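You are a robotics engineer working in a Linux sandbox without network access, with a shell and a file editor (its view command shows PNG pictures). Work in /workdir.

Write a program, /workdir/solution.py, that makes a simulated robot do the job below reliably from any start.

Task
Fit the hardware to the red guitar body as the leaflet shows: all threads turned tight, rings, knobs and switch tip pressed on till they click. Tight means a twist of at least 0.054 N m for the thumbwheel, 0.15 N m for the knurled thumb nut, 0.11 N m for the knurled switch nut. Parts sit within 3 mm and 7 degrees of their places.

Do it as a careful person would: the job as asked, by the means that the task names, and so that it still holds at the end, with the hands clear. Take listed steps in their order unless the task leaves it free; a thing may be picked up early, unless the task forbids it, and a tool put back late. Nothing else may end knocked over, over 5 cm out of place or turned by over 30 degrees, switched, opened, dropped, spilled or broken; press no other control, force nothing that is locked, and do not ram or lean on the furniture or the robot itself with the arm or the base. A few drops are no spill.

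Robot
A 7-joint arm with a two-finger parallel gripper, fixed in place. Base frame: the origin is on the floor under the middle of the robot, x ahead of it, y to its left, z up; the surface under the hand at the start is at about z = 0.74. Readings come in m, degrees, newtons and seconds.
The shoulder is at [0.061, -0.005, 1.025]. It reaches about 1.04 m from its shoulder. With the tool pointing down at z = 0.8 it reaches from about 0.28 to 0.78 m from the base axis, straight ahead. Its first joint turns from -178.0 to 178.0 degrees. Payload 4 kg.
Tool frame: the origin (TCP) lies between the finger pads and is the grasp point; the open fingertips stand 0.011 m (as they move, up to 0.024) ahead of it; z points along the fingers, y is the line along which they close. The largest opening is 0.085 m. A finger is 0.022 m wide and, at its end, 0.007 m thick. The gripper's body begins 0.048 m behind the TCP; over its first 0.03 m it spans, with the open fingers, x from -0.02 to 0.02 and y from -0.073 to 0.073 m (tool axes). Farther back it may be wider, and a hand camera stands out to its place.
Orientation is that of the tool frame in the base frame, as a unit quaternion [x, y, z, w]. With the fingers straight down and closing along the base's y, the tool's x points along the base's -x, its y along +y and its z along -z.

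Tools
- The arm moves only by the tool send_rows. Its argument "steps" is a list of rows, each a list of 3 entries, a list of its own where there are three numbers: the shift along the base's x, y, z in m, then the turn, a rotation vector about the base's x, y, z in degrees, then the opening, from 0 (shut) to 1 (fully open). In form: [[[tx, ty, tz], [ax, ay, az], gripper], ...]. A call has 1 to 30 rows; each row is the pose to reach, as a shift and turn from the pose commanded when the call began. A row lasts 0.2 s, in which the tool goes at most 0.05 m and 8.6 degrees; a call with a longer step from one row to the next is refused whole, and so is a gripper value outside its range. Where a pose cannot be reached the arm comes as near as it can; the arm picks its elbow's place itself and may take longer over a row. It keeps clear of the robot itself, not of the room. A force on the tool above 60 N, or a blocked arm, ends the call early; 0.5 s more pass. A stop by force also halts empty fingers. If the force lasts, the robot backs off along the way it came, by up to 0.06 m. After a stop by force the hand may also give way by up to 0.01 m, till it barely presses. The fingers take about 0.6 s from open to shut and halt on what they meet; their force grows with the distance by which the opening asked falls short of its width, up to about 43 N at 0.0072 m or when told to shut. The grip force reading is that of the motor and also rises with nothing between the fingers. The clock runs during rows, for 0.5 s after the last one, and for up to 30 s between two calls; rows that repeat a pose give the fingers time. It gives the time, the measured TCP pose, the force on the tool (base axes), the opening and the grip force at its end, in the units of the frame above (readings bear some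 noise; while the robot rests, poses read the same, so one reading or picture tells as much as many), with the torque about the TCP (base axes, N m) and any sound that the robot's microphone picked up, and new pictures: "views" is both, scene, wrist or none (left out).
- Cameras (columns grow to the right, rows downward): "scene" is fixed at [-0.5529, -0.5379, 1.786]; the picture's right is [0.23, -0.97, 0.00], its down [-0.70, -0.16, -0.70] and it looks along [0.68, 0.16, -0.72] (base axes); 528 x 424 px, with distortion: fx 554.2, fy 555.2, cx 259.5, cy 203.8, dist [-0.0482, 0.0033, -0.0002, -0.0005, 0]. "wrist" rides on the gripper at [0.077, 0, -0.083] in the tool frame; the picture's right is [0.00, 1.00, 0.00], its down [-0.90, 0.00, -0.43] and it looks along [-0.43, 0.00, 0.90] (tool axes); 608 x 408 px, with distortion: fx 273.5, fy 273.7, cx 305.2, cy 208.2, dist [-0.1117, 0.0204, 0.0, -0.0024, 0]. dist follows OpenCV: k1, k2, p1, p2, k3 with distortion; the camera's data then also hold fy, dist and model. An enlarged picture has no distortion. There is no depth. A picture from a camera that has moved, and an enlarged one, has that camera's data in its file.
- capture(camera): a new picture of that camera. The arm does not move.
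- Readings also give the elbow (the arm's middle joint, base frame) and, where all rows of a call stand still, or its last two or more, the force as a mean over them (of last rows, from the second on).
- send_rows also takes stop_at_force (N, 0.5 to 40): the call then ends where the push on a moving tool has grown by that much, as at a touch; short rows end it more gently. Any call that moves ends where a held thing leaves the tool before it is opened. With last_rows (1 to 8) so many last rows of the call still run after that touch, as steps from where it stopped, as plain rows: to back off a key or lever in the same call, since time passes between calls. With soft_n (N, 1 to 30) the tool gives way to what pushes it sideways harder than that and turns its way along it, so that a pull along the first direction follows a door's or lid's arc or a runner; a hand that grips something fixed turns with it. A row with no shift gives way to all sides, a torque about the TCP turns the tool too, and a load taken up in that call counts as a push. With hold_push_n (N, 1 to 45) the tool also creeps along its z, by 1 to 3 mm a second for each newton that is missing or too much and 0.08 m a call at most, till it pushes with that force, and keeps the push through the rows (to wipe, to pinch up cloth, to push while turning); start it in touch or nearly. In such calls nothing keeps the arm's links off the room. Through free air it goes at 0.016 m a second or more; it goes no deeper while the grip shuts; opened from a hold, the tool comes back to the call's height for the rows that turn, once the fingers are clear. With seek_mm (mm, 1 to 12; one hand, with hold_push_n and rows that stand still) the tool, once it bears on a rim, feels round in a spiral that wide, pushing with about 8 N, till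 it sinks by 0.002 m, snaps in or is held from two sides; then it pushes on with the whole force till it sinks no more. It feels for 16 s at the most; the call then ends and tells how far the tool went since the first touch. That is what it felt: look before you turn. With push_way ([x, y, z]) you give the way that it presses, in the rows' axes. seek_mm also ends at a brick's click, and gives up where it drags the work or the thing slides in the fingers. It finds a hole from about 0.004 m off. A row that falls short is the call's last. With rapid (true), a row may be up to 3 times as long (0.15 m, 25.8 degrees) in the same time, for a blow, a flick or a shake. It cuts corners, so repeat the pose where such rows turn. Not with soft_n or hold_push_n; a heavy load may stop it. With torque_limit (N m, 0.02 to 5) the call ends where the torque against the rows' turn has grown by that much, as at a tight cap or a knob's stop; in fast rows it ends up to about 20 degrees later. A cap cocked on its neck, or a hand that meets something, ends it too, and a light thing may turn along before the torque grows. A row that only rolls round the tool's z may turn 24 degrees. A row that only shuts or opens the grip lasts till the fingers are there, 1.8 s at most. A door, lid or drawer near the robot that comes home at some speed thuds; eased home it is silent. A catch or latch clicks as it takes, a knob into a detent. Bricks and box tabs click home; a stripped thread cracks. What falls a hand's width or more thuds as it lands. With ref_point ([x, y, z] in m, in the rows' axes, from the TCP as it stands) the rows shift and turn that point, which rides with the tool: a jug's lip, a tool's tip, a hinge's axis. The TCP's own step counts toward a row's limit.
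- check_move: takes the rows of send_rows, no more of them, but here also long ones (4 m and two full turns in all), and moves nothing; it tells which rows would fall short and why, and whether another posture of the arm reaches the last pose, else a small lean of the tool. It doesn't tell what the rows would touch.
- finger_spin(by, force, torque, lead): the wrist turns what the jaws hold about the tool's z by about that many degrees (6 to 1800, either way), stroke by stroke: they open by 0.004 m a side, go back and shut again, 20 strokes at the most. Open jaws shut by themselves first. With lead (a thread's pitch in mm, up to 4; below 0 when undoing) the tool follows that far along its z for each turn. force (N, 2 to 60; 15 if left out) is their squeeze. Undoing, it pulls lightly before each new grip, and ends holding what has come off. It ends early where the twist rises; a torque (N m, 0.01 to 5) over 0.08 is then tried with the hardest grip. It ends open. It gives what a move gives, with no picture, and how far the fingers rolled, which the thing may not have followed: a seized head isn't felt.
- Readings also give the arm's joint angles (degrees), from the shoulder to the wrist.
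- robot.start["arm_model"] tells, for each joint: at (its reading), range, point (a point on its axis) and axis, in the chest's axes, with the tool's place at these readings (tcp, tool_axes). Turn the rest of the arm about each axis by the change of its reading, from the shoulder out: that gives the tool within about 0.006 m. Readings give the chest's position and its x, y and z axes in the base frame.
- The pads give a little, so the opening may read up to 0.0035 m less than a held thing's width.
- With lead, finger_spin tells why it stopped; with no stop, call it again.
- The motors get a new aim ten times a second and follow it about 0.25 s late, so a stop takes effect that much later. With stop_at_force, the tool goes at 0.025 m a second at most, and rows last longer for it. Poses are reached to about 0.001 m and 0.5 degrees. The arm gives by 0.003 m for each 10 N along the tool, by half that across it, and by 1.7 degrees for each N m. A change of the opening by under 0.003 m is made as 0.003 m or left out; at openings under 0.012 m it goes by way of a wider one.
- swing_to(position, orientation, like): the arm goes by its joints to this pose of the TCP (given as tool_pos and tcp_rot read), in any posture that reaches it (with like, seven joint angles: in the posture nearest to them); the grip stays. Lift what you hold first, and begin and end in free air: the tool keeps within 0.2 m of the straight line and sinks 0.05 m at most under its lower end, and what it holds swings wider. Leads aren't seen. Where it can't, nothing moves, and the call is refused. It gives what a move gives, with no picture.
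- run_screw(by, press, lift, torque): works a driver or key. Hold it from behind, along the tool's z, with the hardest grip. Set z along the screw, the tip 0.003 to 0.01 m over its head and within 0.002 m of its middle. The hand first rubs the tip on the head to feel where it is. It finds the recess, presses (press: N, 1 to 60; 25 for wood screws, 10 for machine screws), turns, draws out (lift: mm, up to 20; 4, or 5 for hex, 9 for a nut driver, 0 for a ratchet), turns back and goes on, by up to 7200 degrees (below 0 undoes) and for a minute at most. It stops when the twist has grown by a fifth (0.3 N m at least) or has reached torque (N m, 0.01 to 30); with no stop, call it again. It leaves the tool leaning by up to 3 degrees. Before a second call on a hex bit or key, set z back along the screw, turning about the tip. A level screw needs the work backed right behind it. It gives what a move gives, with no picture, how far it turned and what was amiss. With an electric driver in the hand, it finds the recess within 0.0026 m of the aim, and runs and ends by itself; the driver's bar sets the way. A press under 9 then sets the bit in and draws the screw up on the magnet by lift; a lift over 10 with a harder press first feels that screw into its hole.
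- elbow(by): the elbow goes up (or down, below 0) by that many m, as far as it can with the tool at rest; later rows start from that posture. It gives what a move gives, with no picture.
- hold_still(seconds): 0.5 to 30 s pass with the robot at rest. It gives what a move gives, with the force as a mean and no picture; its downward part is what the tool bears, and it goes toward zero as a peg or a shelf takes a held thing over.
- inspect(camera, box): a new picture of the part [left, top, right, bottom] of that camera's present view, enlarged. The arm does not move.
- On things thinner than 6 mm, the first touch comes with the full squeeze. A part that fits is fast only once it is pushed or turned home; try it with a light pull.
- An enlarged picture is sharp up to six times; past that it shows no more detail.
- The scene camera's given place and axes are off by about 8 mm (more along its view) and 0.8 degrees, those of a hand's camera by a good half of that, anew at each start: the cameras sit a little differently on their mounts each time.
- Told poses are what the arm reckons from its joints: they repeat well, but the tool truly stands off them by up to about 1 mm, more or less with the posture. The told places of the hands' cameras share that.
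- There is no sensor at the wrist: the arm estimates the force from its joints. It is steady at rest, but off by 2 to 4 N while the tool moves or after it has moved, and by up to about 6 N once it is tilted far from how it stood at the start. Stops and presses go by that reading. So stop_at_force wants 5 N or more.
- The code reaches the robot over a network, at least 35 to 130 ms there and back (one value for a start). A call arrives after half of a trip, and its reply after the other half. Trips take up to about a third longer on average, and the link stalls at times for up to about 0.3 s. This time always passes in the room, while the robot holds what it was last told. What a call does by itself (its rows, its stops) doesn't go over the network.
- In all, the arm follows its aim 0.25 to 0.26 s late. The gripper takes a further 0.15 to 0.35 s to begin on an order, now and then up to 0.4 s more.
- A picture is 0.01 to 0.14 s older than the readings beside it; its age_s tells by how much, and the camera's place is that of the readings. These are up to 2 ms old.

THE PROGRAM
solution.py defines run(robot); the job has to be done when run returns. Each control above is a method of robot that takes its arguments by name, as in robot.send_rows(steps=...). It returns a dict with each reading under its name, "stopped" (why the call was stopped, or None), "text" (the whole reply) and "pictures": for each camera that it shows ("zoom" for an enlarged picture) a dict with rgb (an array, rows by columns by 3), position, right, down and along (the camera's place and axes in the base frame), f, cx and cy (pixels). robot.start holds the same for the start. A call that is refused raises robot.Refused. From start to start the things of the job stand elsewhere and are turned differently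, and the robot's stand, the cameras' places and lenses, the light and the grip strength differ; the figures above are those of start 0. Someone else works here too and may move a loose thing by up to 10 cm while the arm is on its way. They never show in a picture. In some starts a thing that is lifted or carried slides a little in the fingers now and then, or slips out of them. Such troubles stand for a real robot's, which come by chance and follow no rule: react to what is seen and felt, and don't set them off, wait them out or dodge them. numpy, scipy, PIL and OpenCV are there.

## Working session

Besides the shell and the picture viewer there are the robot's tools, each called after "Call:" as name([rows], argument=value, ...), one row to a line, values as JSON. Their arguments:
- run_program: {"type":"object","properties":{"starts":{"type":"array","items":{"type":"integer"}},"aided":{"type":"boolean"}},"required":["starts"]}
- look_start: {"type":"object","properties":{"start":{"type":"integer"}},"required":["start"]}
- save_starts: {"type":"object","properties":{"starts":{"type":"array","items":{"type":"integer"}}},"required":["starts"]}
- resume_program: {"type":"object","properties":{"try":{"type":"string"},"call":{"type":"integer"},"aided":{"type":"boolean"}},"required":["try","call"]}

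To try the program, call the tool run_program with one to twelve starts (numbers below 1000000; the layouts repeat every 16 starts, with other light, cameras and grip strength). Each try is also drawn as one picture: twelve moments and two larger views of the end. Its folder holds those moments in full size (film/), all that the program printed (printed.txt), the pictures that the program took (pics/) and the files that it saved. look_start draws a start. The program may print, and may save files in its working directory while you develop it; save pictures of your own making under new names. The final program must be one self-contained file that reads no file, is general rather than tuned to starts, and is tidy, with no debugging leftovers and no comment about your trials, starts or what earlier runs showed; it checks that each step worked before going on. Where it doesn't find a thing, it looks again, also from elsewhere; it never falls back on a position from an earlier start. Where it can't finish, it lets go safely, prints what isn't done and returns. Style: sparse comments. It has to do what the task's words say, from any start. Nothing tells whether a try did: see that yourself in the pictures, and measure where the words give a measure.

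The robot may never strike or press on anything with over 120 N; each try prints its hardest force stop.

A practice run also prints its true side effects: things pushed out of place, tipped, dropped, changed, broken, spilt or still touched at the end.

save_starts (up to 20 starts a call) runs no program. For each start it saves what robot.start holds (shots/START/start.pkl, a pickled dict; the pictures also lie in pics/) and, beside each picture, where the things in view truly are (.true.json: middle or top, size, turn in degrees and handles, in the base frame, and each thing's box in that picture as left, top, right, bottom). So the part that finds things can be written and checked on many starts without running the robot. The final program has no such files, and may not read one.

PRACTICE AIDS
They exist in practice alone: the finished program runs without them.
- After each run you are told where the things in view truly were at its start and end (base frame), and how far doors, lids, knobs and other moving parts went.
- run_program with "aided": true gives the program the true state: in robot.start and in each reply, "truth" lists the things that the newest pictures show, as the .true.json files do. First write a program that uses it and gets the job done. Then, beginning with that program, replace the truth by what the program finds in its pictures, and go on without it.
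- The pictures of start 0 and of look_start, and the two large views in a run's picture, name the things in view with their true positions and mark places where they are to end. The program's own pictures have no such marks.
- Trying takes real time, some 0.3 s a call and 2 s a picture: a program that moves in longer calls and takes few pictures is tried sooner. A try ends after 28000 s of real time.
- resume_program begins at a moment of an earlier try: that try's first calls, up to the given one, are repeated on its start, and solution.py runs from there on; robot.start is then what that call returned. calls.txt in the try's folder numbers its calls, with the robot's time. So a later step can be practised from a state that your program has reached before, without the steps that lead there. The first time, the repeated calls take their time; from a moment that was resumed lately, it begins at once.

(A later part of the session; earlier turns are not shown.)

Call:
run_program(starts=[9,1,3,7])

```text
start 9: the program ran to its end; ended at 1579 s after 534 calls; force stops 0; side effects: none; picture: runs/020_start9/film.png
truly, at the start (base frame, m): pickup pad middle [0.08, -0.46, 0.744], turned -138.0 degrees; silver pickup middle [0.005, -0.504, 0.751], turned 101.0 degrees; pickup pad middle [0.448, -0.064, 0.744], turned -134.0 degrees; black pickup middle [0.529, -0.042, 0.751], turned -55.0 degrees; guitar bridge middle [0.723, -0.249, 0.747], turned -46.0 degrees; tailpiece middle [0.759, -0.349, 0.747], turned -122.0 degrees; switch washer middle [0.139, -0.623, 0.749], turned -135.0 degrees; pickguard middle [0.259, -0.675, 0.749], turned -141.0 degrees; pickup ring middle [0.169, -0.567, 0.743], turned 41.0 degrees; pickup ring middle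 [0.558, -0.17, 0.743], turned 72.0 degrees; thumbwheel middle [0.586, -0.117, 0.744], turned -127.0 degrees; knurled thumb nut middle [0.58, 0.015, 0.745], turned -99.0 degrees; thumbwheel middle [0.607, -0.07, 0.751], turned -135.0 degrees; knurled thumb nut middle [0.438, -0.116, 0.745], turned -48.0 degrees; gold knob middle [0.025, -0.591, 0.747], turned 152.0 degrees; gold knob middle [0.629, -0.241, 0.747], turned 114.0 degrees
truly, at the end (base frame, m): pickup pad middle [0.08, -0.46, 0.744], turned -138.0 degrees; silver pickup middle [0.005, -0.504, 0.751], turned 101.0 degrees; pickup pad middle [0.448, -0.064, 0.744], turned -134.0 degrees; black pickup middle [0.529, -0.042, 0.751], turned -55.0 degrees; guitar bridge middle [0.723, -0.249, 0.747], turned -46.0 degrees; tailpiece middle [0.451, -0.291, 0.795], turned -134.0 degrees; switch washer middle [0.331, -0.541, 0.787], turned -121.0 degrees; pickguard middle [0.259, -0.675, 0.749], turned -141.0 degrees; pickup ring middle [0.169, -0.567, 0.743], turned 41.0 degrees; pickup ring middle [0.558, -0.17, 0.743], turned 72.0 degrees; thumbwheel middle [0.445, -0.348, 0.792], turned -137.0 degrees; knurled thumb nut middle [0.479, -0.319, 0.801], turned 177.0 degrees; thumbwheel middle [0.393, -0.296, 0.792], turned -174.0 degrees; knurled thumb nut middle [0.438, -0.116, 0.745], turned -48.0 degrees; gold knob middle [0.025, -0.591, 0.747], turned 152.0 degrees; gold knob middle [0.629, -0.241, 0.747], turned 114.0 degrees
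                                                                                                                                                                                                                                                                                                                                                                                                                                                                                                                                                                                                                                                                                                                                                                                                                                                                                                                                                                                                                                                                                                                                                                                                                                                                                                                                                                                                                                                                                                                                                                                                                                                                                                                                                                                                                                                                                                                                                                                                                                                                                                                                                                                                                                                                                                                                                                                                                                                                                                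                                                                                          
FITTED 5

start 1: the program ran to its end; ended at 2037 s after 613 calls; force stops 0; side effects: none; picture: runs/020_start1/film.png
truly, at the start (base frame, m): pickup pad middle [0.525, -0.259, 0.744], turned -121.0 degrees; silver pickup middle [0.48, -0.343, 0.751], turned -74.0 degrees; pickup pad middle [0.432, 0.246, 0.744], turned -103.0 degrees; black pickup middle [0.439, 0.342, 0.751], turned -87.0 degrees; guitar bridge middle [0.781, 0.284, 0.747], turned -38.0 degrees; tailpiece middle [0.702, 0.321, 0.747], turned -179.0 degrees; switch washer middle [0.589, -0.342, 0.749], turned -90.0 degrees; pickguard middle [0.703, -0.298, 0.749], turned -90.0 degrees; pickup ring middle [0.646, -0.407, 0.745], turned 76.0 degrees; pickup ring middle [0.62, 0.258, 0.743], turned -116.0 degrees; thumbwheel middle [0.529, 0.33, 0.751], turned -90.0 degrees; knurled thumb nut middle [0.635, 0.355, 0.745], turned -35.0 degrees; thumbwheel middle [0.529, 0.38, 0.751], turned -90.0 degrees; knurled thumb nut middle [0.383, 0.191, 0.745], turned 98.0 degrees; gold knob middle [0.405, -0.421, 0.747], turned -155.0 degrees; gold knob middle [0.803, 0.371, 0.747], turned 88.0 degrees
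truly, at the end (base frame, m): pickup pad middle [0.525, -0.259, 0.744], turned -121.0 degrees; silver pickup middle [0.48, -0.343, 0.751], turned -74.0 degrees; pickup pad middle [0.432, 0.246, 0.744], turned -103.0 degrees; black pickup middle [0.439, 0.342, 0.751], turned -87.0 degrees; guitar bridge middle [0.781, 0.284, 0.747], turned -38.0 degrees; tailpiece middle [0.575, 0.113, 0.795], turned 90.0 degrees; pickguard middle [0.703, -0.298, 0.749], turned -90.0 degrees; pickup ring middle [0.646, -0.407, 0.745], turned 76.0 degrees; pickup ring middle [0.62, 0.258, 0.743], turned -116.0 degrees; thumbwheel middle [0.612, 0.068, 0.792], turned -129.0 degrees; knurled thumb nut middle [0.534, 0.113, 0.801], turned -70.0 degrees; thumbwheel middle [0.538, 0.069, 0.792], turned -130.0 degrees; knurled thumb nut middle [0.616, 0.112, 0.801], turned 53.0 degrees; gold knob middle [0.405, -0.421, 0.747], turned -155.0 degrees; gold knob middle [0.803, 0.371, 0.747], turned 88.0 degrees; black knob middle [0.449, 0.399, 0.747], turned 166.0 degrees
                                                                                                                                                                                                                                                                                                                                                                                                                                                                                                                                                                                                                                                                                                                                                                                                                                                                                                                                                                                                                                                                                                                                                                                                                                                                                                                                                                                     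                                                                                                                                                                                                                                                                                                                                                                                                                                                                                                                                                                                                                                                                                                                                                                                                                                                                                                                                                                                                                                                                                                                                                                                                     
FITTED 6

start 3: the program ran to its end; ended at 2048 s after 707 calls; force stops 1, the hardest at 60 N; side effects: none; picture: runs/020_start3/film.png
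truly, at the start (base frame, m): pickup pad middle [0.038, -0.496, 0.744], turned -142.0 degrees; silver pickup middle [0.002, -0.571, 0.751], turned -138.0 degrees; pickup pad middle [0.432, -0.126, 0.744], turned -120.0 degrees; black pickup middle [0.502, -0.199, 0.751], turned -116.0 degrees; guitar bridge middle [0.531, -0.009, 0.747], turned 55.0 degrees; tailpiece middle [0.695, -0.263, 0.747], turned -163.0 degrees; switch washer middle [0.104, -0.658, 0.749], turned -135.0 degrees; pickguard middle [0.208, -0.692, 0.749], turned -130.0 degrees; pickup ring middle [0.145, -0.577, 0.743], turned -141.0 degrees; pickup ring middle [0.699, -0.393, 0.743], turned 37.0 degrees; thumbwheel middle [0.537, -0.141, 0.751], turned -135.0 degrees; knurled thumb nut middle [0.628, -0.213, 0.745], turned -71.0 degrees; thumbwheel middle [0.572, -0.105, 0.751], turned -135.0 degrees; knurled thumb nut middle [0.507, -0.093, 0.745], turned -141.0 degrees; gold knob middle [0.262, -0.805, 0.747], turned -119.0 degrees; gold knob middle [0.645, -0.153, 0.747], turned -148.0 degrees
truly, at the end (base frame, m): pickup pad middle [0.351, -0.388, 0.778], turned -135.0 degrees; silver pickup middle [0.002, -0.571, 0.751], turned -138.0 degrees; black pickup middle [0.502, -0.199, 0.751], turned -116.0 degrees; guitar bridge middle [0.531, -0.009, 0.747], turned 55.0 degrees; tailpiece middle [0.415, -0.325, 0.795], turned -135.0 degrees; switch washer middle [0.295, -0.577, 0.787], turned -147.0 degrees; pickguard middle [0.208, -0.692, 0.749], turned -130.0 degrees; pickup ring middle [0.145, -0.577, 0.743], turned -141.0 degrees; pickup ring middle [0.699, -0.393, 0.743], turned 37.0 degrees; thumbwheel middle [0.357, -0.33, 0.792], turned -159.0 degrees; knurled thumb nut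 middle [0.385, -0.296, 0.801], turned -118.0 degrees; thumbwheel middle [0.41, -0.382, 0.792], turned -155.0 degrees; knurled thumb nut middle [0.443, -0.354, 0.801], turned -179.0 degrees; gold knob middle [0.262, -0.805, 0.747], turned -119.0 degrees; gold knob middle [0.645, -0.153, 0.747], turned -148.0 degrees; black knob middle [0.057, -0.407, 0.747], turned -145.0 degrees
                                                                                                                                                                                                                                                                                                                                                                                                                                                                                                                                                                                                                                                                                                                                                                                                                                                                                                                                                                                                                                                                                                                                                                                                                                                                                                                                                                                                                                                                                                                                                                                                                                                                                                                                                                                                                                                                                                                                                                                                                                                                                                 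                                                                                                                                                                                                                                                                                                                                                                                                                                                                                         
FITTED 7

start 7: the program ran to its end; ended at 532 s after 223 calls; force stops 1, the hardest at 60 N; side effects: none; picture: runs/020_start7/film.png
truly, at the start (base frame, m): pickup pad middle [0.058, -0.561, 0.744], turned -130.0 degrees; silver pickup middle [0.05, -0.663, 0.751], turned -144.0 degrees; pickup pad middle [0.544, -0.095, 0.744], turned -110.0 degrees; black pickup middle [0.477, -0.157, 0.751], turned 66.0 degrees; guitar bridge middle [0.657, -0.344, 0.747], turned -102.0 degrees; tailpiece middle [0.714, -0.463, 0.747], turned -68.0 degrees; switch washer middle [0.104, -0.729, 0.749], turned -135.0 degrees; pickguard middle [0.216, -0.779, 0.749], turned -135.0 degrees; pickup ring middle [0.181, -0.688, 0.743], turned -137.0 degrees; pickup ring middle [0.513, -0.277, 0.743], turned -135.0 degrees; thumbwheel middle [0.549, -0.221, 0.744], turned -133.0 degrees; knurled thumb nut middle [0.399, -0.193, 0.745], turned -64.0 degrees; thumbwheel middle [0.572, -0.176, 0.751], turned -135.0 degrees; knurled thumb nut middle [0.481, -0.297, 0.745], turned -146.0 degrees; gold knob middle [0.341, -0.847, 0.747], turned -13.0 degrees; gold knob middle [0.765, -0.304, 0.747], turned 9.0 degrees
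truly, at the end (base frame, m): pickup pad middle [0.058, -0.561, 0.744], turned -130.0 degrees; silver pickup middle [0.05, -0.663, 0.751], turned -144.0 degrees; pickup pad middle [0.544, -0.095, 0.744], turned -110.0 degrees; black pickup middle [0.477, -0.157, 0.751], turned 66.0 degrees; guitar bridge middle [0.657, -0.344, 0.747], turned -102.0 degrees; tailpiece middle [0.714, -0.463, 0.747], turned -68.0 degrees; switch washer middle [0.334, -0.576, 0.787], turned -177.0 degrees; pickguard middle [0.216, -0.779, 0.749], turned -135.0 degrees; pickup ring middle [0.181, -0.688, 0.743], turned -137.0 degrees; pickup ring middle [0.513, -0.277, 0.743], turned -135.0 degrees; thumbwheel middle [0.409, -0.454, 0.792], turned -143.0 degrees; knurled thumb nut middle [0.399, -0.193, 0.745], turned -64.0 degrees; thumbwheel middle [0.357, -0.402, 0.792], turned -164.0 degrees; knurled thumb nut middle [0.481, -0.297, 0.745], turned -146.0 degrees; gold knob middle [0.765, -0.304, 0.747], turned 9.0 degrees; black knob middle [0.662, -0.23, 0.747], turned -123.0 degrees
                                                                                                                                                                                                                                                                                                                                                                                                                                                                                                                                                                                                                                                                                                                                                                                                                                                                                                                                                                                                                                                                                                                                                                                                                                                                                                                                                               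                                                                                                                                                                                                                                                                                                                                                                                                                                                                                                                                                                                                                                                                                                                                                                                                                                                                                                                                                                                                                                                                                                                                                                                                                           
FITTED 2
```

```bash
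cd /workdir && for s in 9 1 3 7; do echo "--- $s"; grep -n -E "^==|Setback|Traceback|Error|Defeat" runs/020_start$s/printed.txt | cut -c1-170 | head -50; done
```

```text
--- 9
2:== surveyed at call 26 t=48
3:===== thumbwheel (-89, 37)
20:== done at call 66 t=190
21:===== thumbwheel (-89, -37)
38:== done at call 105 t=308
39:===== switch washer (129, 92)
52:== done at call 126 t=346
53:===== tailpiece (-133, 0)
70:== done at call 156 t=400
71:===== switch nut (129, 92)
86:== done at call 196 t=554
87:===== thumb nut (-133, 41)
107:Setback: the thumb nut does not come tight.
119:Setback: the thumb nut does not come tight.
130:Setback: the thumb nut does not come tight.
142:Setback: the thumb nut does not come tight.
153:Setback: the thumb nut does not come tight.
164:Setback: the thumb nut does not come tight.
176:Setback: the thumb nut does not come tight.
187:Setback: the thumb nut does not come tight.
188:Traceback (most recent call last):
193:    raise Defeat(f"the {job.name} could not be fitted")
194:<run_path>.Defeat: the thumb nut could not be fitted
--- 1
2:== surveyed at call 26 t=52
3:===== thumbwheel (-89, 37)
20:== done at call 66 t=182
21:===== thumbwheel (-89, -37)
39:== done at call 107 t=303
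40:===== switch washer (129, 92)
52:== done at call 127 t=342
53:===== tailpiece (-133, 0)
64:== done at call 145 t=374
65:===== switch nut (129, 92)
80:== done at call 184 t=529
81:===== thumb nut (-133, 41)
101:Setback: the thumb nut does not come tight.
111:== done at call 270 t=848
112:===== thumb nut (-133, -41)
132:Setback: the thumb nut does not come tight.
143:Setback: the thumb nut does not come tight.
154:Setback: the thumb nut does not come tight.
165:Setback: the thumb nut does not come tight.
176:Setback: the thumb nut does not come tight.
187:Setback: the thumb nut does not come tight.
198:Setback: the thumb nut does not come tight.
209:Setback: the thumb nut does not come tight.
210:Traceback (most recent call last):
215:    raise Defeat(f"the {job.name} could not be fitted")
216:<run_path>.Defeat: the thumb nut could not be fitted
--- 3
2:== surveyed at call 26 t=48
3:===== thumbwheel (-89, 37)
23:== done at call 73 t=191
24:===== thumbwheel (-89, -37)
43:== done at call 116 t=314
44:===== switch washer (129, 92)
57:== done at call 137 t=353
58:===== tailpiece (-133, 0)
61:Setback: the tailpiece is not where it was.
78:== done at call 171 t=418
79:===== switch nut (129, 92)
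99:== done at call 221 t=596
100:===== thumb nut (-133, 41)
115:== done at call 261 t=755
116:===== thumb nut (-133, -41)
136:Setback: the thumb nut does not come tight.
147:Setback: the thumb nut does not come tight.
158:Setback: the thumb nut does not come tight.
169:Setback: the thumb nut does not come tight.
181:Setback: the thumb nut does not come tight.
223:Setback: the thumb nut does not come tight.
263:== done at call 558 t=1820
264:===== pad (-45, 0)
285:Setback: the pad is not seen in its place.
309:Setback: the pad is not seen in its place.
388:Traceback (most recent call last):
404:    raise Defeat(f"a {kind.name} is nowhere to be seen")
405:<run_path>.Defeat: a pad is nowhere to be seen
--- 7
2:== surveyed at call 26 t=47
3:===== thumbwheel (-89, 37)
20:== done at call 66 t=183
21:===== thumbwheel (-89, -37)
37:== done at call 104 t=308
38:===== switch washer (129, 92)
42:Setback: the switch washer is not where it was.
47:Setback: the switch washer is not where it was.
56:Setback: the switch washer was not gripped.
72:Setback: the switch washer was not gripped.
80:Setback: the switch washer was not gripped.
88:Setback: the switch washer was not gripped.
96:Setback: the switch washer was not gripped.
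108:Setback: the switch washer was not gripped.
110:Traceback (most recent call last):
115:    raise Defeat(f"the {job.name} could not be fitted")
116:<run_path>.Defeat: the switch washer could not be fitted
```

```bash
cd /workdir && sed -n 3,120p runs/020_start9/printed.txt | cut -c1-230
```

```text
===== thumbwheel (-89, 37)
 [29] watch [-351.9  -27.1    1.2] rot[-0. -0. -0.] sup 0.82
 [31] watch [-351.8  -26.9    1.6] rot[ 0. -0. -0.] sup 0.84
 [33] watch [-351.8  -26.9    1.6] rot[ 0. -0. -0.] sup 0.79
 [33] approach thumbwheel final=True cost=0.5 tilt=0 width=18 open=29 held=[-0.  -0.  24.3]
   #35 send stop_a=8 p[-351.4  -27.2  -20.2] F[ 0.1 -0.2  0.8] w28.8 j7=-1  
   #36 send stop_a=8 p[-351.5  -26.8  -19.9] F[-0.8 -0.3  0.2] w28.8 j7=-1  
 [38] grasp w=18.0 g=37
 [40] check_hold shift [-0.3  0.3 -0. ] rot [-0.   0.   0.3] sup 0.94 0.94 w=18.0
 [41] sight_body [ 0.2 -0.3] sup 0.87
   #45 send stop_a=7 p[-89.   37.4  30. ] F[-0.8  0.2 -0.2] w17.6 j7=18 row 17: touch 
 [45] insert foot [-0.1  0.3  2.4] rot[ 0.1 -0.2 -0.1]
   #51 send stop_a=7 p[-88.5  37.4  23.5] F[-0.1  0.   0.5] w24.4 j7=89 row 9: touch 
   #60 fing by=360 force=15 torque=0.14 lead=0.05 p[-89.5  36.8  23.6] F[ 0.9 -0.3  0.7] w25.5 j7=-21 the twist at the wrist rose to the torque asked for {'fingers rolled': 213.0, 'strokes': 5}
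   #63 fing by=360 force=15 torque=0.14 lead=0.05 p[-89.3  37.   24.6] F[-0.1 -0.9  1.5] w27.5 j7=-39 the twist at the wrist rose to the torque asked for {'fingers rolled': 16.0, 'strokes': 2}
   #65 elbo by=0.2 p[-88.9  36.6  60. ] F[-0.6 -0.1  0.2] w24.9 j7=-38  {'out of reach, approached as far as the arm can': 'row 1'}
 [66] sits True [-0.6  0.1  0.2] rot[ 0.1 -0.7 -0.4] sup 0.89
== done at call 66 t=190
===== thumbwheel (-89, -37)
 [68] watch [-400.7  -45.4    8.1] rot[-0. -0. -0.] sup 0.92
 [70] watch [-400.8  -45.4    8. ] rot[-0.  0. -0.] sup 0.97
 [72] watch [-400.7  -45.4    8. ] rot[-0. -0. -0.] sup 0.81
 [72] approach thumbwheel final=True cost=0.0 tilt=0 width=18 open=29 held=[ 0.  -0.  23.3]
   #74 send stop_a=8 p[-401.1  -45.1  -14.7] F[-0.7 -0.5  0.3] w28.8 j7=-20  
   #75 send stop_a=8 p[-400.8  -45.6  -14.6] F[-0.2 -0.6  0.1] w28.8 j7=-19  
 [77] grasp w=17.6 g=39
 [79] check_hold shift [-0.1 -0.2 -0. ] rot [ 0.   0.  -0.1] sup 0.95 0.95 w=17.6
 [80] sight_body [-0.3 -0.3] sup 0.90
   #84 send stop_a=7 p[-89.2 -37.5  28.6] F[-0.6 -1.2  1.6] w17.6 j7=-21 row 17: touch 
 [84] insert foot [0.2 0.  2.1] rot[ 0.3 -0.2  0.1]
   #90 send stop_a=7 p[-89.1 -37.2  23.6] F[ 0.2 -0.5  1.8] w24.4 j7=52 row 8: touch 
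   #99 fing by=360 force=15 torque=0.14 lead=0.05 p[-89.2 -37.4  23.6] F[-1.7 -0.8  0.5] w26.4 j7=-62 the twist at the wrist rose to the torque asked for {'fingers rolled': 283.0, 'strokes': 3}
   #102 fing by=360 force=15 torque=0.14 lead=0.05 p[-89.4 -37.7  24.9] F[-0.4 -0.9  0.8] w25.5 j7=-64 the twist at the wrist rose to the torque asked for {'fingers rolled': 2.0, 'strokes': 2}
   #104 elbo by=0.2 p[-89.6 -37.6  59.6] F[-0.7 -1.7  1.8] w25.5 j7=-64  {'out of reach, approached as far as the arm can': 'row 1'}
 [105] sits True [0.2 0.1 0.4] rot[ 0.3 -0.6  0.1] sup 0.88
== done at call 105 t=308
===== switch washer (129, 92)
 [107] watch [321.   15.3   8.3] rot[-0.  0.  0.] sup 0.99
 [109] watch [320.9  15.3   8.1] rot[-0.2  0.  -0. ] sup 0.97
 [111] watch [320.9  15.3   8.1] rot[-0.2  0.1 -0. ] sup 0.97
 [111] approach switch washer final=True cost=0.0 tilt=0 width=36 open=47 held=[-0. -0. 21.]
   #113 send stop_a=8 p[321.1  14.8 -17.1] F[ 0.2 -1.3  1.2] w46.9 j7=0  
   #114 send stop_a=8 p[320.6  16.  -16.7] F[-0.4 -1.7  1.2] w46.9 j7=-0  
 [116] grasp w=35.6 g=54
 [118] check_hold shift [-0.1 -0.5 -0. ] rot [ 0. -0. -0.] sup 0.88 0.89 w=35.6
 [119] sight_body [-0.9  0.4] sup 0.81
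   #123 send stop_a=7 p[128.3  92.9  23.9] F[ 0.1 -1.2  1.5] w35.6 j7=-2  
 [123] insert foot [0.1 0.  2.6] rot[-0.1 -0.   0.1]
 [126] sits True [0.  0.1 0.1] rot[-0.3  0.2  0.1] sup 0.82
== done at call 126 t=346
===== tailpiece (-133, 0)
 [129] watch [-310.9  258.6    0.2] rot[-0.  -0.  12.8] sup 0.97
 [131] watch [-310.9  258.5    0. ] rot[-0.  -0.  12.8] sup 0.96
 [131] approach tailpiece final=False cost=11.7 tilt=20 width=18 open=23 held=[-23.2   0.   20.9]
   #133 send stop_a=8 p[-314.4  272.9  -18. ] F[-1.8  0.2  2.1] w23.1 j7=-13  
 [135] grasp w=18.7 g=51
   #138 send stop_a=7 p[-187.7   18.7   28.7] F[0.5 0.1 0.7] w18.7 j7=-15  
 [140] set_aside [-183.    5.    0.] rot[ 0. -0. 15.]
 [142] watch [-183.8    4.8   46.4] rot[-0.  -0.  14.4] sup 0.85
 [142] approach tailpiece final=True cost=0.0 tilt=0 width=18 open=29 held=[ 0.  -0.  25.8]
   #144 send stop_a=8 p[-183.8    4.6   25.9] F[0.1 0.2 2. ] w28.8 j7=-6  
 [146] grasp w=18.7 g=44
 [148] check_hold shift [-0.2  0.1  0. ] rot [-0.  0.  0.] sup 0.91 0.90 w=18.7
 [149] sight_body [-0.3 -0.4] sup 0.91
   #153 send stop_a=7 p[-133.4    0.1   28.1] F[ 0.6 -1.1  2.5] w18.7 j7=-11  
 [153] insert foot [-0.1  0.5  0.4] rot[-0.2 -0.  -0. ]
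 [156] sits True [-0.2  0.7  1.2] rot[ 0.7 -0.  -0. ] sup 0.82
== done at call 156 t=400
===== switch nut (129, 92)
 [159] watch [ 210.8 -130.9    0.2] rot[ 0.  0. -0.] sup 0.95
 [159] approach switch nut final=True cost=0.4 tilt=0 width=19 open=30 held=[ 0.   0.  24.8]
   #161 send stop_a=8 p[ 209.8 -131.3  -20.7] F[-0.5 -0.1  1.5] w29.9 j7=-32  
   #162 send stop_a=8 p[ 211.4 -130.6  -21.5] F[-0.7 -0.4  0.9] w29.9 j7=-32  
 [164] grasp w=18.5 g=41
 [166] check_hold shift [ 0.  -0.2 -0. ] rot [ 0.  -0.  -0.2] sup 0.91 0.91 w=18.5
 [167] sight_body [-0.6  0.5] sup 0.81
   #171 send stop_a=7 p[129.   93.1  32.2] F[-1.5 -0.8  1.3] w18.5 j7=-8 row 21: touch 
 [171] insert foot [ 0.4 -0.3  5.9] rot[-0.  -0.1 -0.2]
   #177 send stop_a=7 p[127.8  93.   25.3] F[-1.1 -0.4  2. ] w25.5 j7=95 row 10: touch 
   #190 fing by=360 force=15 torque=0.2 lead=0.05 p[128.3  92.3  26.3] F[ 0.2 -0.5  1.3] w28.4 j7=-47 the twist at the wrist rose to the torque asked for {'fingers rolled': 229.0, 'strokes': 3}
   #193 fing by=360 force=15 torque=0.2 lead=0.05 p[128.4  92.2  26.3] F[ 0.3 -0.8  1.3] w28.4 j7=-49 the twist at the wrist rose to the torque asked for {'fingers rolled': 2.0, 'strokes': 2}
   #195 elbo by=0.2 p[128.1  92.2  61. ] F[-1.5 -0.1  0.2] w25.3 j7=-48  {'out of reach, approached as far as the arm can': 'row 1'}
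 [196] sits True [-0.1  0.1 -0. ] rot[0.4 0.1 0.4] sup 0.95
== done at call 196 t=554
===== thumb nut (-133, 41)
 [199] watch [-441.3 -124.6    0.5] rot[ 0.  0. -0.] sup 0.93
 [199] approach thumb nut final=True cost=0.0 tilt=0 width=21 open=32 held=[ 0.  -0.  26.2]
   #201 send stop_a=8 p[-441.4 -124.1  -19.1] F[-0.9 -0.8  1.3] w32.3 j7=-26  
   #202 send stop_a=8 p[-441.9 -124.9  -19.1] F[-1.5 -0.6  0.7] w32.3 j7=-26  
 [204] grasp w=20.5 g=55
 [206] check_hold shift [-0.2 -0.6 -0. ] rot [ 0.  -0.   0.2] sup 0.94 0.94 w=20.5
 [207] sight_body [-0.2 -0.3] sup 0.90
   #211 send stop_a=7 p[-133.1   41.    44.4] F[-0.8 -0.5  0.7] w19.6 j7=-27 row 6: touch 
 [211] insert foot [0.1 0.  8. ] rot[ 0.1  0.1 -0.2]
   #217 send stop_a=7 p[-133.2   41.1   40.1] F[-0.5  0.2  1.6] w26.4 j7=52 row 9: touch 
   #230 fing by=360 force=15 torque=0.25 lead=0.05 p[-133.7   40.7   47.3] F[-0.9 -1.1  1.2] w0.0 j7=-68 the grip shut on nothing {'fingers rolled': 221.0, 'strokes': 3}
   #233 fing by=360 force=15 torque=0.25 lead=0.05 p[-132.7   41.5   44.3] F[-2.1 -2.   1.4] w0.0 j7=-67 the jaws are shut, and hold nothing {'fingers rolled': 0.0, 'strokes': 0}
   #236 fing by=360 force=15 torque=0.25 lead=0.05 p[-133.8   41.1   44.5] F[-0.8  0.   0.7] w0.0 j7=-68 the jaws are shut, and hold nothing {'fingers rolled': 0.0, 'strokes': 0}
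   #239 fing by=360 force=15 torque=0.25 lead=0.05 p[-132.9   41.3   44.5] F[-0.4 -1.8  1.2] w0.0 j7=-67 the grip shut on nothing {'fingers rolled': 0.0, 'strokes': 0}
   #242 fing by=360 force=15 torque=0.25 lead=0.05 p[-133.7   40.4   44.5] F[-1.8 -0.8  1.3] w0.0 j7=-67 the grip shut on nothing {'fingers rolled': 0.0, 'strokes': 0}
   #245 fing by=360 force=15 torque=0.25 lead=0.05 p[-133.2   40.9   44.3] F[-2.3 -0.2  1.8] w0.0 j7=-67 the jaws are shut, and hold nothing {'fingers rolled': 0.0, 'strokes': 0}
   #248 fing by=360 force=15 torque=0.25 lead=0.05 p[-133.    41.1   44.6] F[-2.3 -0.7  1.2] w0.0 j7=-67 the jaws are shut, and hold nothing {'fingers rolled': 0.0, 'strokes': 0}
   #251 fing by=360 force=15 torque=0.25 lead=0.05 p[-133.9   43.    47.2] F[-0.7 -0.8  1. ] w0.0 j7=-67 the grip shut on nothing {'fingers rolled': 0.0, 'strokes': 0}
   #253 elbo by=0.2 p[-134.2   42.9   81.2] F[ 0.  -1.8  0.5] w27.9 j7=-66  {'out of reach, approached as far as the arm can': 'row 1'}
Setback: the thumb nut does not come tight.
   #258 send stop_a=7 p[-133.5   41.    40.2] F[-2.4 -0.8  1.3] w27.9 j7=55 row 11: touch 
   #265 send  p[-132.5   41.3   43.6] F[-1.6 -1.7  3.3] w16.1 j7=40 row 7: the held thing left the tool 
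   #268 fing by=360 force=15 torque=0.25 lead=0.05 p[-133.2   40.2   40.8] F[-1.  -1.3  0. ] w31.2 j7=27 the twist at the wrist rose to the torque asked for {'fingers rolled': 11.0, 'strokes': 2}
   #271 fing by=360 force=15 torque=0.25 lead=0.05 p[-133.3   40.9   44.2] F[-0.2 -1.3  0.9] w0.0 j7=28 the grip shut on nothing {'fingers rolled': 0.0, 'strokes': 0}
   #274 fing by=360 force=15 torque=0.25 lead=0.05 p[-133.2   40.7   44.2] F[-0.6  0.   1.4] w0.0 j7=28 the grip shut on nothing {'fingers rolled': 0.0, 'strokes': 0}
   #277 fing by=360 force=15 torque=0.25 lead=0.05 p[-133.4   41.3   44.3] F[ 0.  -1.4  1.6] w0.0 j7=27 the grip shut on nothing {'fingers rolled': 0.0, 'strokes': 0}
   #280 fing by=360 force=15 torque=0.25 lead=0.05 p[-133.5   40.6   44.3] F[-1.5 -1.2  0.6] w0.0 j7=28 the grip shut on nothing {'fingers rolled': 0.0, 'strokes': 0}
   #283 fing by=360 force=15 torque=0.25 lead=0.05 p[-133.7   41.    44.3] F[-0.1 -1.9  1.5] w0.0 j7=28 the grip shut on nothing {'fingers rolled': 0.0, 'strokes': 0}
   #286 fing by=360 force=15 torque=0.25 lead=0.05 p[-133.9   40.7   44.3] F[-0.5 -0.9  1. ] w0.0 j7=27 the grip shut on nothing {'fingers rolled': 0.0, 'strokes': 0}
   #289 fing by=360 force=15 torque=0.25 lead=0.05 p[-133.3   41.1   44.5] F[-1.1 -0.6  1.5] w0.0 j7=27 the jaws are shut, and hold nothing {'fingers rolled': 0.0, 'strokes': 0}
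   #291 elbo by=0.2 p[-133.2   41.    79. ] F[-1.7 -1.2  0.7] w27.9 j7=27  {'out of reach, approached as far as the arm can': 'row 1'}
Setback: the thumb nut does not come tight.
   #296 send stop_a=7 p[-133.2   40.6   40.2] F[0.5 0.  1.4] w27.9 j7=77 row 9: touch 
```

```bash
cd /workdir && sed -n '58,99p;264,312p' runs/020_start3/printed.txt | cut -c1-210
```

```text
===== tailpiece (-133, 0)
 [140] watch FAILED sup [0.1, 0.09]
 [140] approach FAILED sup [0.1, 0.09]
Setback: the tailpiece is not where it was.
 [144] scan [-377.6  154.1    0. ] found [('tailpiece', '[-378.8  210.6   -0.1] rot[  0.    0.  152.6]', 0.89)]
 [146] watch [-379.   211.5    0.1] rot[  5.2  -0.6 152.3] sup 0.95
 [146] approach tailpiece final=False cost=8.1 tilt=14 width=58 open=69 held=[-4.4  0.  28.6]
   #148 send stop_a=8 p[-376.5  210.4  -16.6] F[-0.9 -0.8 -0.1] w69.2 j7=42  
 [150] grasp w=58.0 g=48
   #153 send stop_a=7 p[-105.4  102.9   30.5] F[ 0.6 -0.2  1.2] w58.0 j7=1  
 [155] set_aside [-105.  103.    0.] rot[ 0. -0. 90.]
 [157] watch [-105.3  103.8   46.4] rot[-0.1 -0.1 89.9] sup 0.82
 [157] approach tailpiece final=True cost=0.7 tilt=0 width=18 open=29 held=[ 0.  -0.  25.8]
   #159 send stop_a=8 p[-105.4  104.    26.1] F[-1.1 -0.8  0.6] w28.9 j7=-74  
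 [161] grasp w=18.8 g=39
 [163] check_hold shift [ 0.1 -0.2 -0. ] rot [ 0.  0. -0.] sup 0.91 0.91 w=18.8
 [164] sight_body [-0.3 -0.8] sup 0.92
   #168 send stop_a=7 p[-133.5   -0.7   28.6] F[-1.2 -3.7  1.7] w18.8 j7=-1  
 [168] insert foot [ 0.2 -0.3  0.6] rot[-0.1 -0.1 -0.4]
 [171] sits True [ 0.2 -0.8  1.4] rot[-0.8 -0.  -0.3] sup 0.73
== done at call 171 t=418
===== switch nut (129, 92)
 [174] watch [292.5 180.2   0.2] rot[-0.  0. -0.] sup 0.88
 [174] approach switch nut final=False cost=7.5 tilt=10 width=19 open=30 held=[-3.1 -0.  26.2]
   #176 send stop_a=8 p[291.9 179.2 -19.7] F[ 0.2 -1.1  0. ] w30.0 j7=2  
 [178] grasp w=18.8 g=37
   #181 send stop_a=7 p[-105.2  101.6   26.3] F[ 0.  -0.5  0.6] w18.8 j7=2  
 [183] set_aside [-105.  103.    0.] rot[-0.  0. 30.]
 [185] watch [-104.8  102.7   46.1] rot[-0. -0. 30.] sup 0.86
 [185] approach switch nut final=True cost=0.0 tilt=0 width=19 open=30 held=[ 0.  -0.  24.8]
   #187 send stop_a=8 p[-105.1  103.    24.8] F[-1.3 -0.7 -0.3] w28.9 j7=1  
 [189] grasp w=18.8 g=41
 [191] check_hold shift [-0.1  0.  -0. ] rot [-0.  -0.   0.2] sup 0.93 0.94 w=18.8
 [192] sight_body [-0.1 -0.4] sup 0.69
   #196 send stop_a=7 p[128.6  91.6  32.8] F[-0.4 -1.8  0.6] w18.8 j7=6 row 20: touch 
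 [196] insert foot [-0.3 -0.2  6. ] rot[-0.1  0.  -0.3]
   #202 send stop_a=7 p[129.   91.8  25.6] F[ 0.1 -1.5  1.1] w25.6 j7=103 row 9: touch 
   #215 fing by=360 force=15 torque=0.2 lead=0.05 p[128.6  91.5  26.5] F[-1.1 -1.3  0.1] w28.3 j7=-32 the twist at the wrist rose to the torque asked for {'fingers rolled': 222.0, 'strokes': 3}
   #218 fing by=360 force=15 torque=0.2 lead=0.05 p[129.2  91.7  26.9] F[-2.4 -0.3  1.2] w28.3 j7=-33 the twist at the wrist rose to the torque asked for {'fingers rolled': 1.0, 'strokes': 2}
   #220 elbo by=0.2 p[128.8  91.4  62.4] F[ 0.8 -0.7  0.1] w25.3 j7=-28  {'out of reach, approached as far as the arm can': 'row 1'}
 [221] sits True [-0.2 -0.3 -0.1] rot[-0.5  0.  -0.3] sup 0.92
== done at call 221 t=596
===== pad (-45, 0)
   #559 send  p[-287.2 -129.2   22.8] F[-2.1  0.   1.4] w48.5 j7=-2  {'stops so far': '1, the hardest at 60 N'}
 [560] watch [-287.1 -129.4    0.2] rot[ 0.1  0.  14.8] sup 0.97
 [560] approach pad final=True cost=0.1 tilt=0 width=38 open=48 held=[ 0.   0.  24.4]
   #561 send  p[-287.2 -129.5    7. ] F[-0.1 -0.2  1.2] w48.5 j7=-1  {'stops so far': '1, the hardest at 60 N'}
   #562 send stop_a=8 p[-286.4 -130.1  -21.4] F[-1.1 -1.   1.6] w48.5 j7=-1  {'stops so far': '1, the hardest at 60 N'}
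   #563 send stop_a=8 p[-287.3 -128.9  -21.3] F[-1.9 -0.9  0.8] w48.5 j7=-0  {'stops so far': '1, the hardest at 60 N'}
   #564 send  p[-287.3 -128.8  -21.1] F[-1.9 -0.8  0.8] w35.5 j7=-0  {'stops so far': '1, the hardest at 60 N'}
   #565 send  p[-287.6 -128.9   -5.2] F[-1.6  0.2  0.1] w35.5 j7=-1  {'stops so far': '1, the hardest at 60 N'}
 [565] grasp w=35.5 g=47
   #566 send  p[-81.3 -29.   43.6] F[-2.7  2.3 11.4] w35.9 j7=15  {'stops so far': '1, the hardest at 60 N'}
 [567] check_hold shift [ 0.1  0.9 -0. ] rot [ 0.  -0.   0.1] sup 0.79 0.81 w=35.9
 [568] sight_body [-1.2 -1.2] sup 0.95
   #569 send  p[-47.1  -0.9  33.3] F[-2.2 -0.1  0.6] w35.9 j7=18  {'stops so far': '1, the hardest at 60 N'}
   #570 send  p[-47.4  -0.7  27.8] F[-1.8 -0.5  0.9] w35.9 j7=18  {'stops so far': '1, the hardest at 60 N'}
   #571 send  p[-47.5  -0.6  25.8] F[-1.  -0.9  0.4] w35.9 j7=18  {'stops so far': '1, the hardest at 60 N'}
   #572 send stop_a=7 p[-47.1  -0.5  23.3] F[ 0.  -0.7  0.8] w35.9 j7=18  {'stops so far': '1, the hardest at 60 N'}
 [572] insert foot [ 0.1  0.1 18.6] rot[-0.1 -0.1  0. ]
   #573 send  p[-47.3  -0.5  23.3] F[-0.1 -0.7  0.9] w42.4 j7=18  {'stops so far': '1, the hardest at 60 N'}
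   #574 send  p[-46.9  -0.8  53.9] F[-2.4 -1.3  0.9] w42.4 j7=17  {'stops so far': '1, the hardest at 60 N'}
 [575] sits False [-0.   0.3  2.7] rot[3.5 0.4 0.4] sup 0.69
Setback: the pad is not seen in its place.
   #576 send  p[-47.4  -0.   83.9] F[-2.7  0.   0.8] w42.4 j7=17  {'stops so far': '1, the hardest at 60 N'}
   #577 send  p[-47.2 -23.  199.4] F[-0.5 -0.5 -1.6] w84.7 j7=8  {'stops so far': '1, the hardest at 60 N'}
 [579] scan [-46.2  -1.2   0. ] found [('pad', '[-46.   -0.2  50.9] rot[4.  0.7 0.1]', 0.98)]
   #580 send  p[ 252.5 -146.5   23.7] F[-1.   0.1 -0.4] w48.8 j7=55  {'stops so far': '1, the hardest at 60 N'}
 [581] watch [ 252.5 -146.     0.3] rot[ -0.   -0.2 172.7] sup 0.98
 [581] approach pad final=True cost=0.3 tilt=0 width=38 open=48 held=[ 0.   0.  24.4]
   #582 send  p[ 252.2 -146.1    6.2] F[ 0.  -0.7  0.5] w48.8 j7=55  {'stops so far': '1, the hardest at 60 N'}
   #583 send stop_a=8 p[ 252.8 -145.1  -20.9] F[-0.9  0.8  1.7] w48.8 j7=56  {'stops so far': '1, the hardest at 60 N'}
   #584 send stop_a=8 p[ 252.5 -146.1  -21.3] F[-0.6 -0.3  0.5] w48.8 j7=56  {'stops so far': '1, the hardest at 60 N'}
   #585 send  p[ 252.4 -146.2  -21.3] F[-0.8 -0.4  0.8] w35.5 j7=56  {'stops so far': '1, the hardest at 60 N'}
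   #586 send  p[ 252.4 -146.6   -5.1] F[-2.1 -0.7  1.6] w35.5 j7=56  {'stops so far': '1, the hardest at 60 N'}
 [586] grasp w=35.5 g=46
   #587 send  p[-81.7 -29.6  43.6] F[-2.8 -0.3 12.2] w35.5 j7=19  {'stops so far': '1, the hardest at 60 N'}
 [588] check_hold shift [-0.  -0.8 -0. ] rot [-0.  -0.   0.1] sup 0.80 0.90 w=35.5
 [589] sight_body [-1.  -1.2] sup 0.93
   #590 send  p[-44.8  -1.7  32.1] F[-0.4 -0.6  2. ] w35.5 j7=22  {'stops so far': '1, the hardest at 60 N'}
   #591 send  p[-45.5  -1.3  26.9] F[-1.  -0.1  0.5] w35.5 j7=23  {'stops so far': '1, the hardest at 60 N'}
   #592 send  p[-45.4  -1.4  26.8] F[-0.9 -0.4  0. ] w35.5 j7=23  {'stops so far': '1, the hardest at 60 N'}
   #593 send stop_a=7 p[-45.2  -1.1  38.3] F[-1.6  0.1 -0.9] w35.5 j7=23  {'stops so far': '1, the hardest at 60 N'}
 [593] insert foot [-0.1 -0.3 33.9] rot[-0.2  0.1  0.4]
   #594 send  p[-45.2  -1.1  38.3] F[-1.6  0.2 -0.8] w42.4 j7=23  {'stops so far': '1, the hardest at 60 N'}
   #595 send  p[-44.7  -1.1  68.8] F[-1.8 -1.2  1.7] w42.4 j7=22  {'stops so far': '1, the hardest at 60 N'}
 [596] sits False [-0.9 -0.6  5.1] rot[-0.4 -0.2  0.2] sup 0.66
Setback: the pad is not seen in its place.
   #597 send  p[-44.9  -1.3  99. ] F[-2.1 -0.8  1.1] w42.4 j7=21  {'stops so far': '1, the hardest at 60 N'}
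   #598 send  p[-47.1 -22.2 199.5] F[-0.9  0.5  0.3] w84.7 j7=10  {'stops so far': '1, the hardest at 60 N'}
 [600] scan [-46.   -1.2   0. ] found []
```

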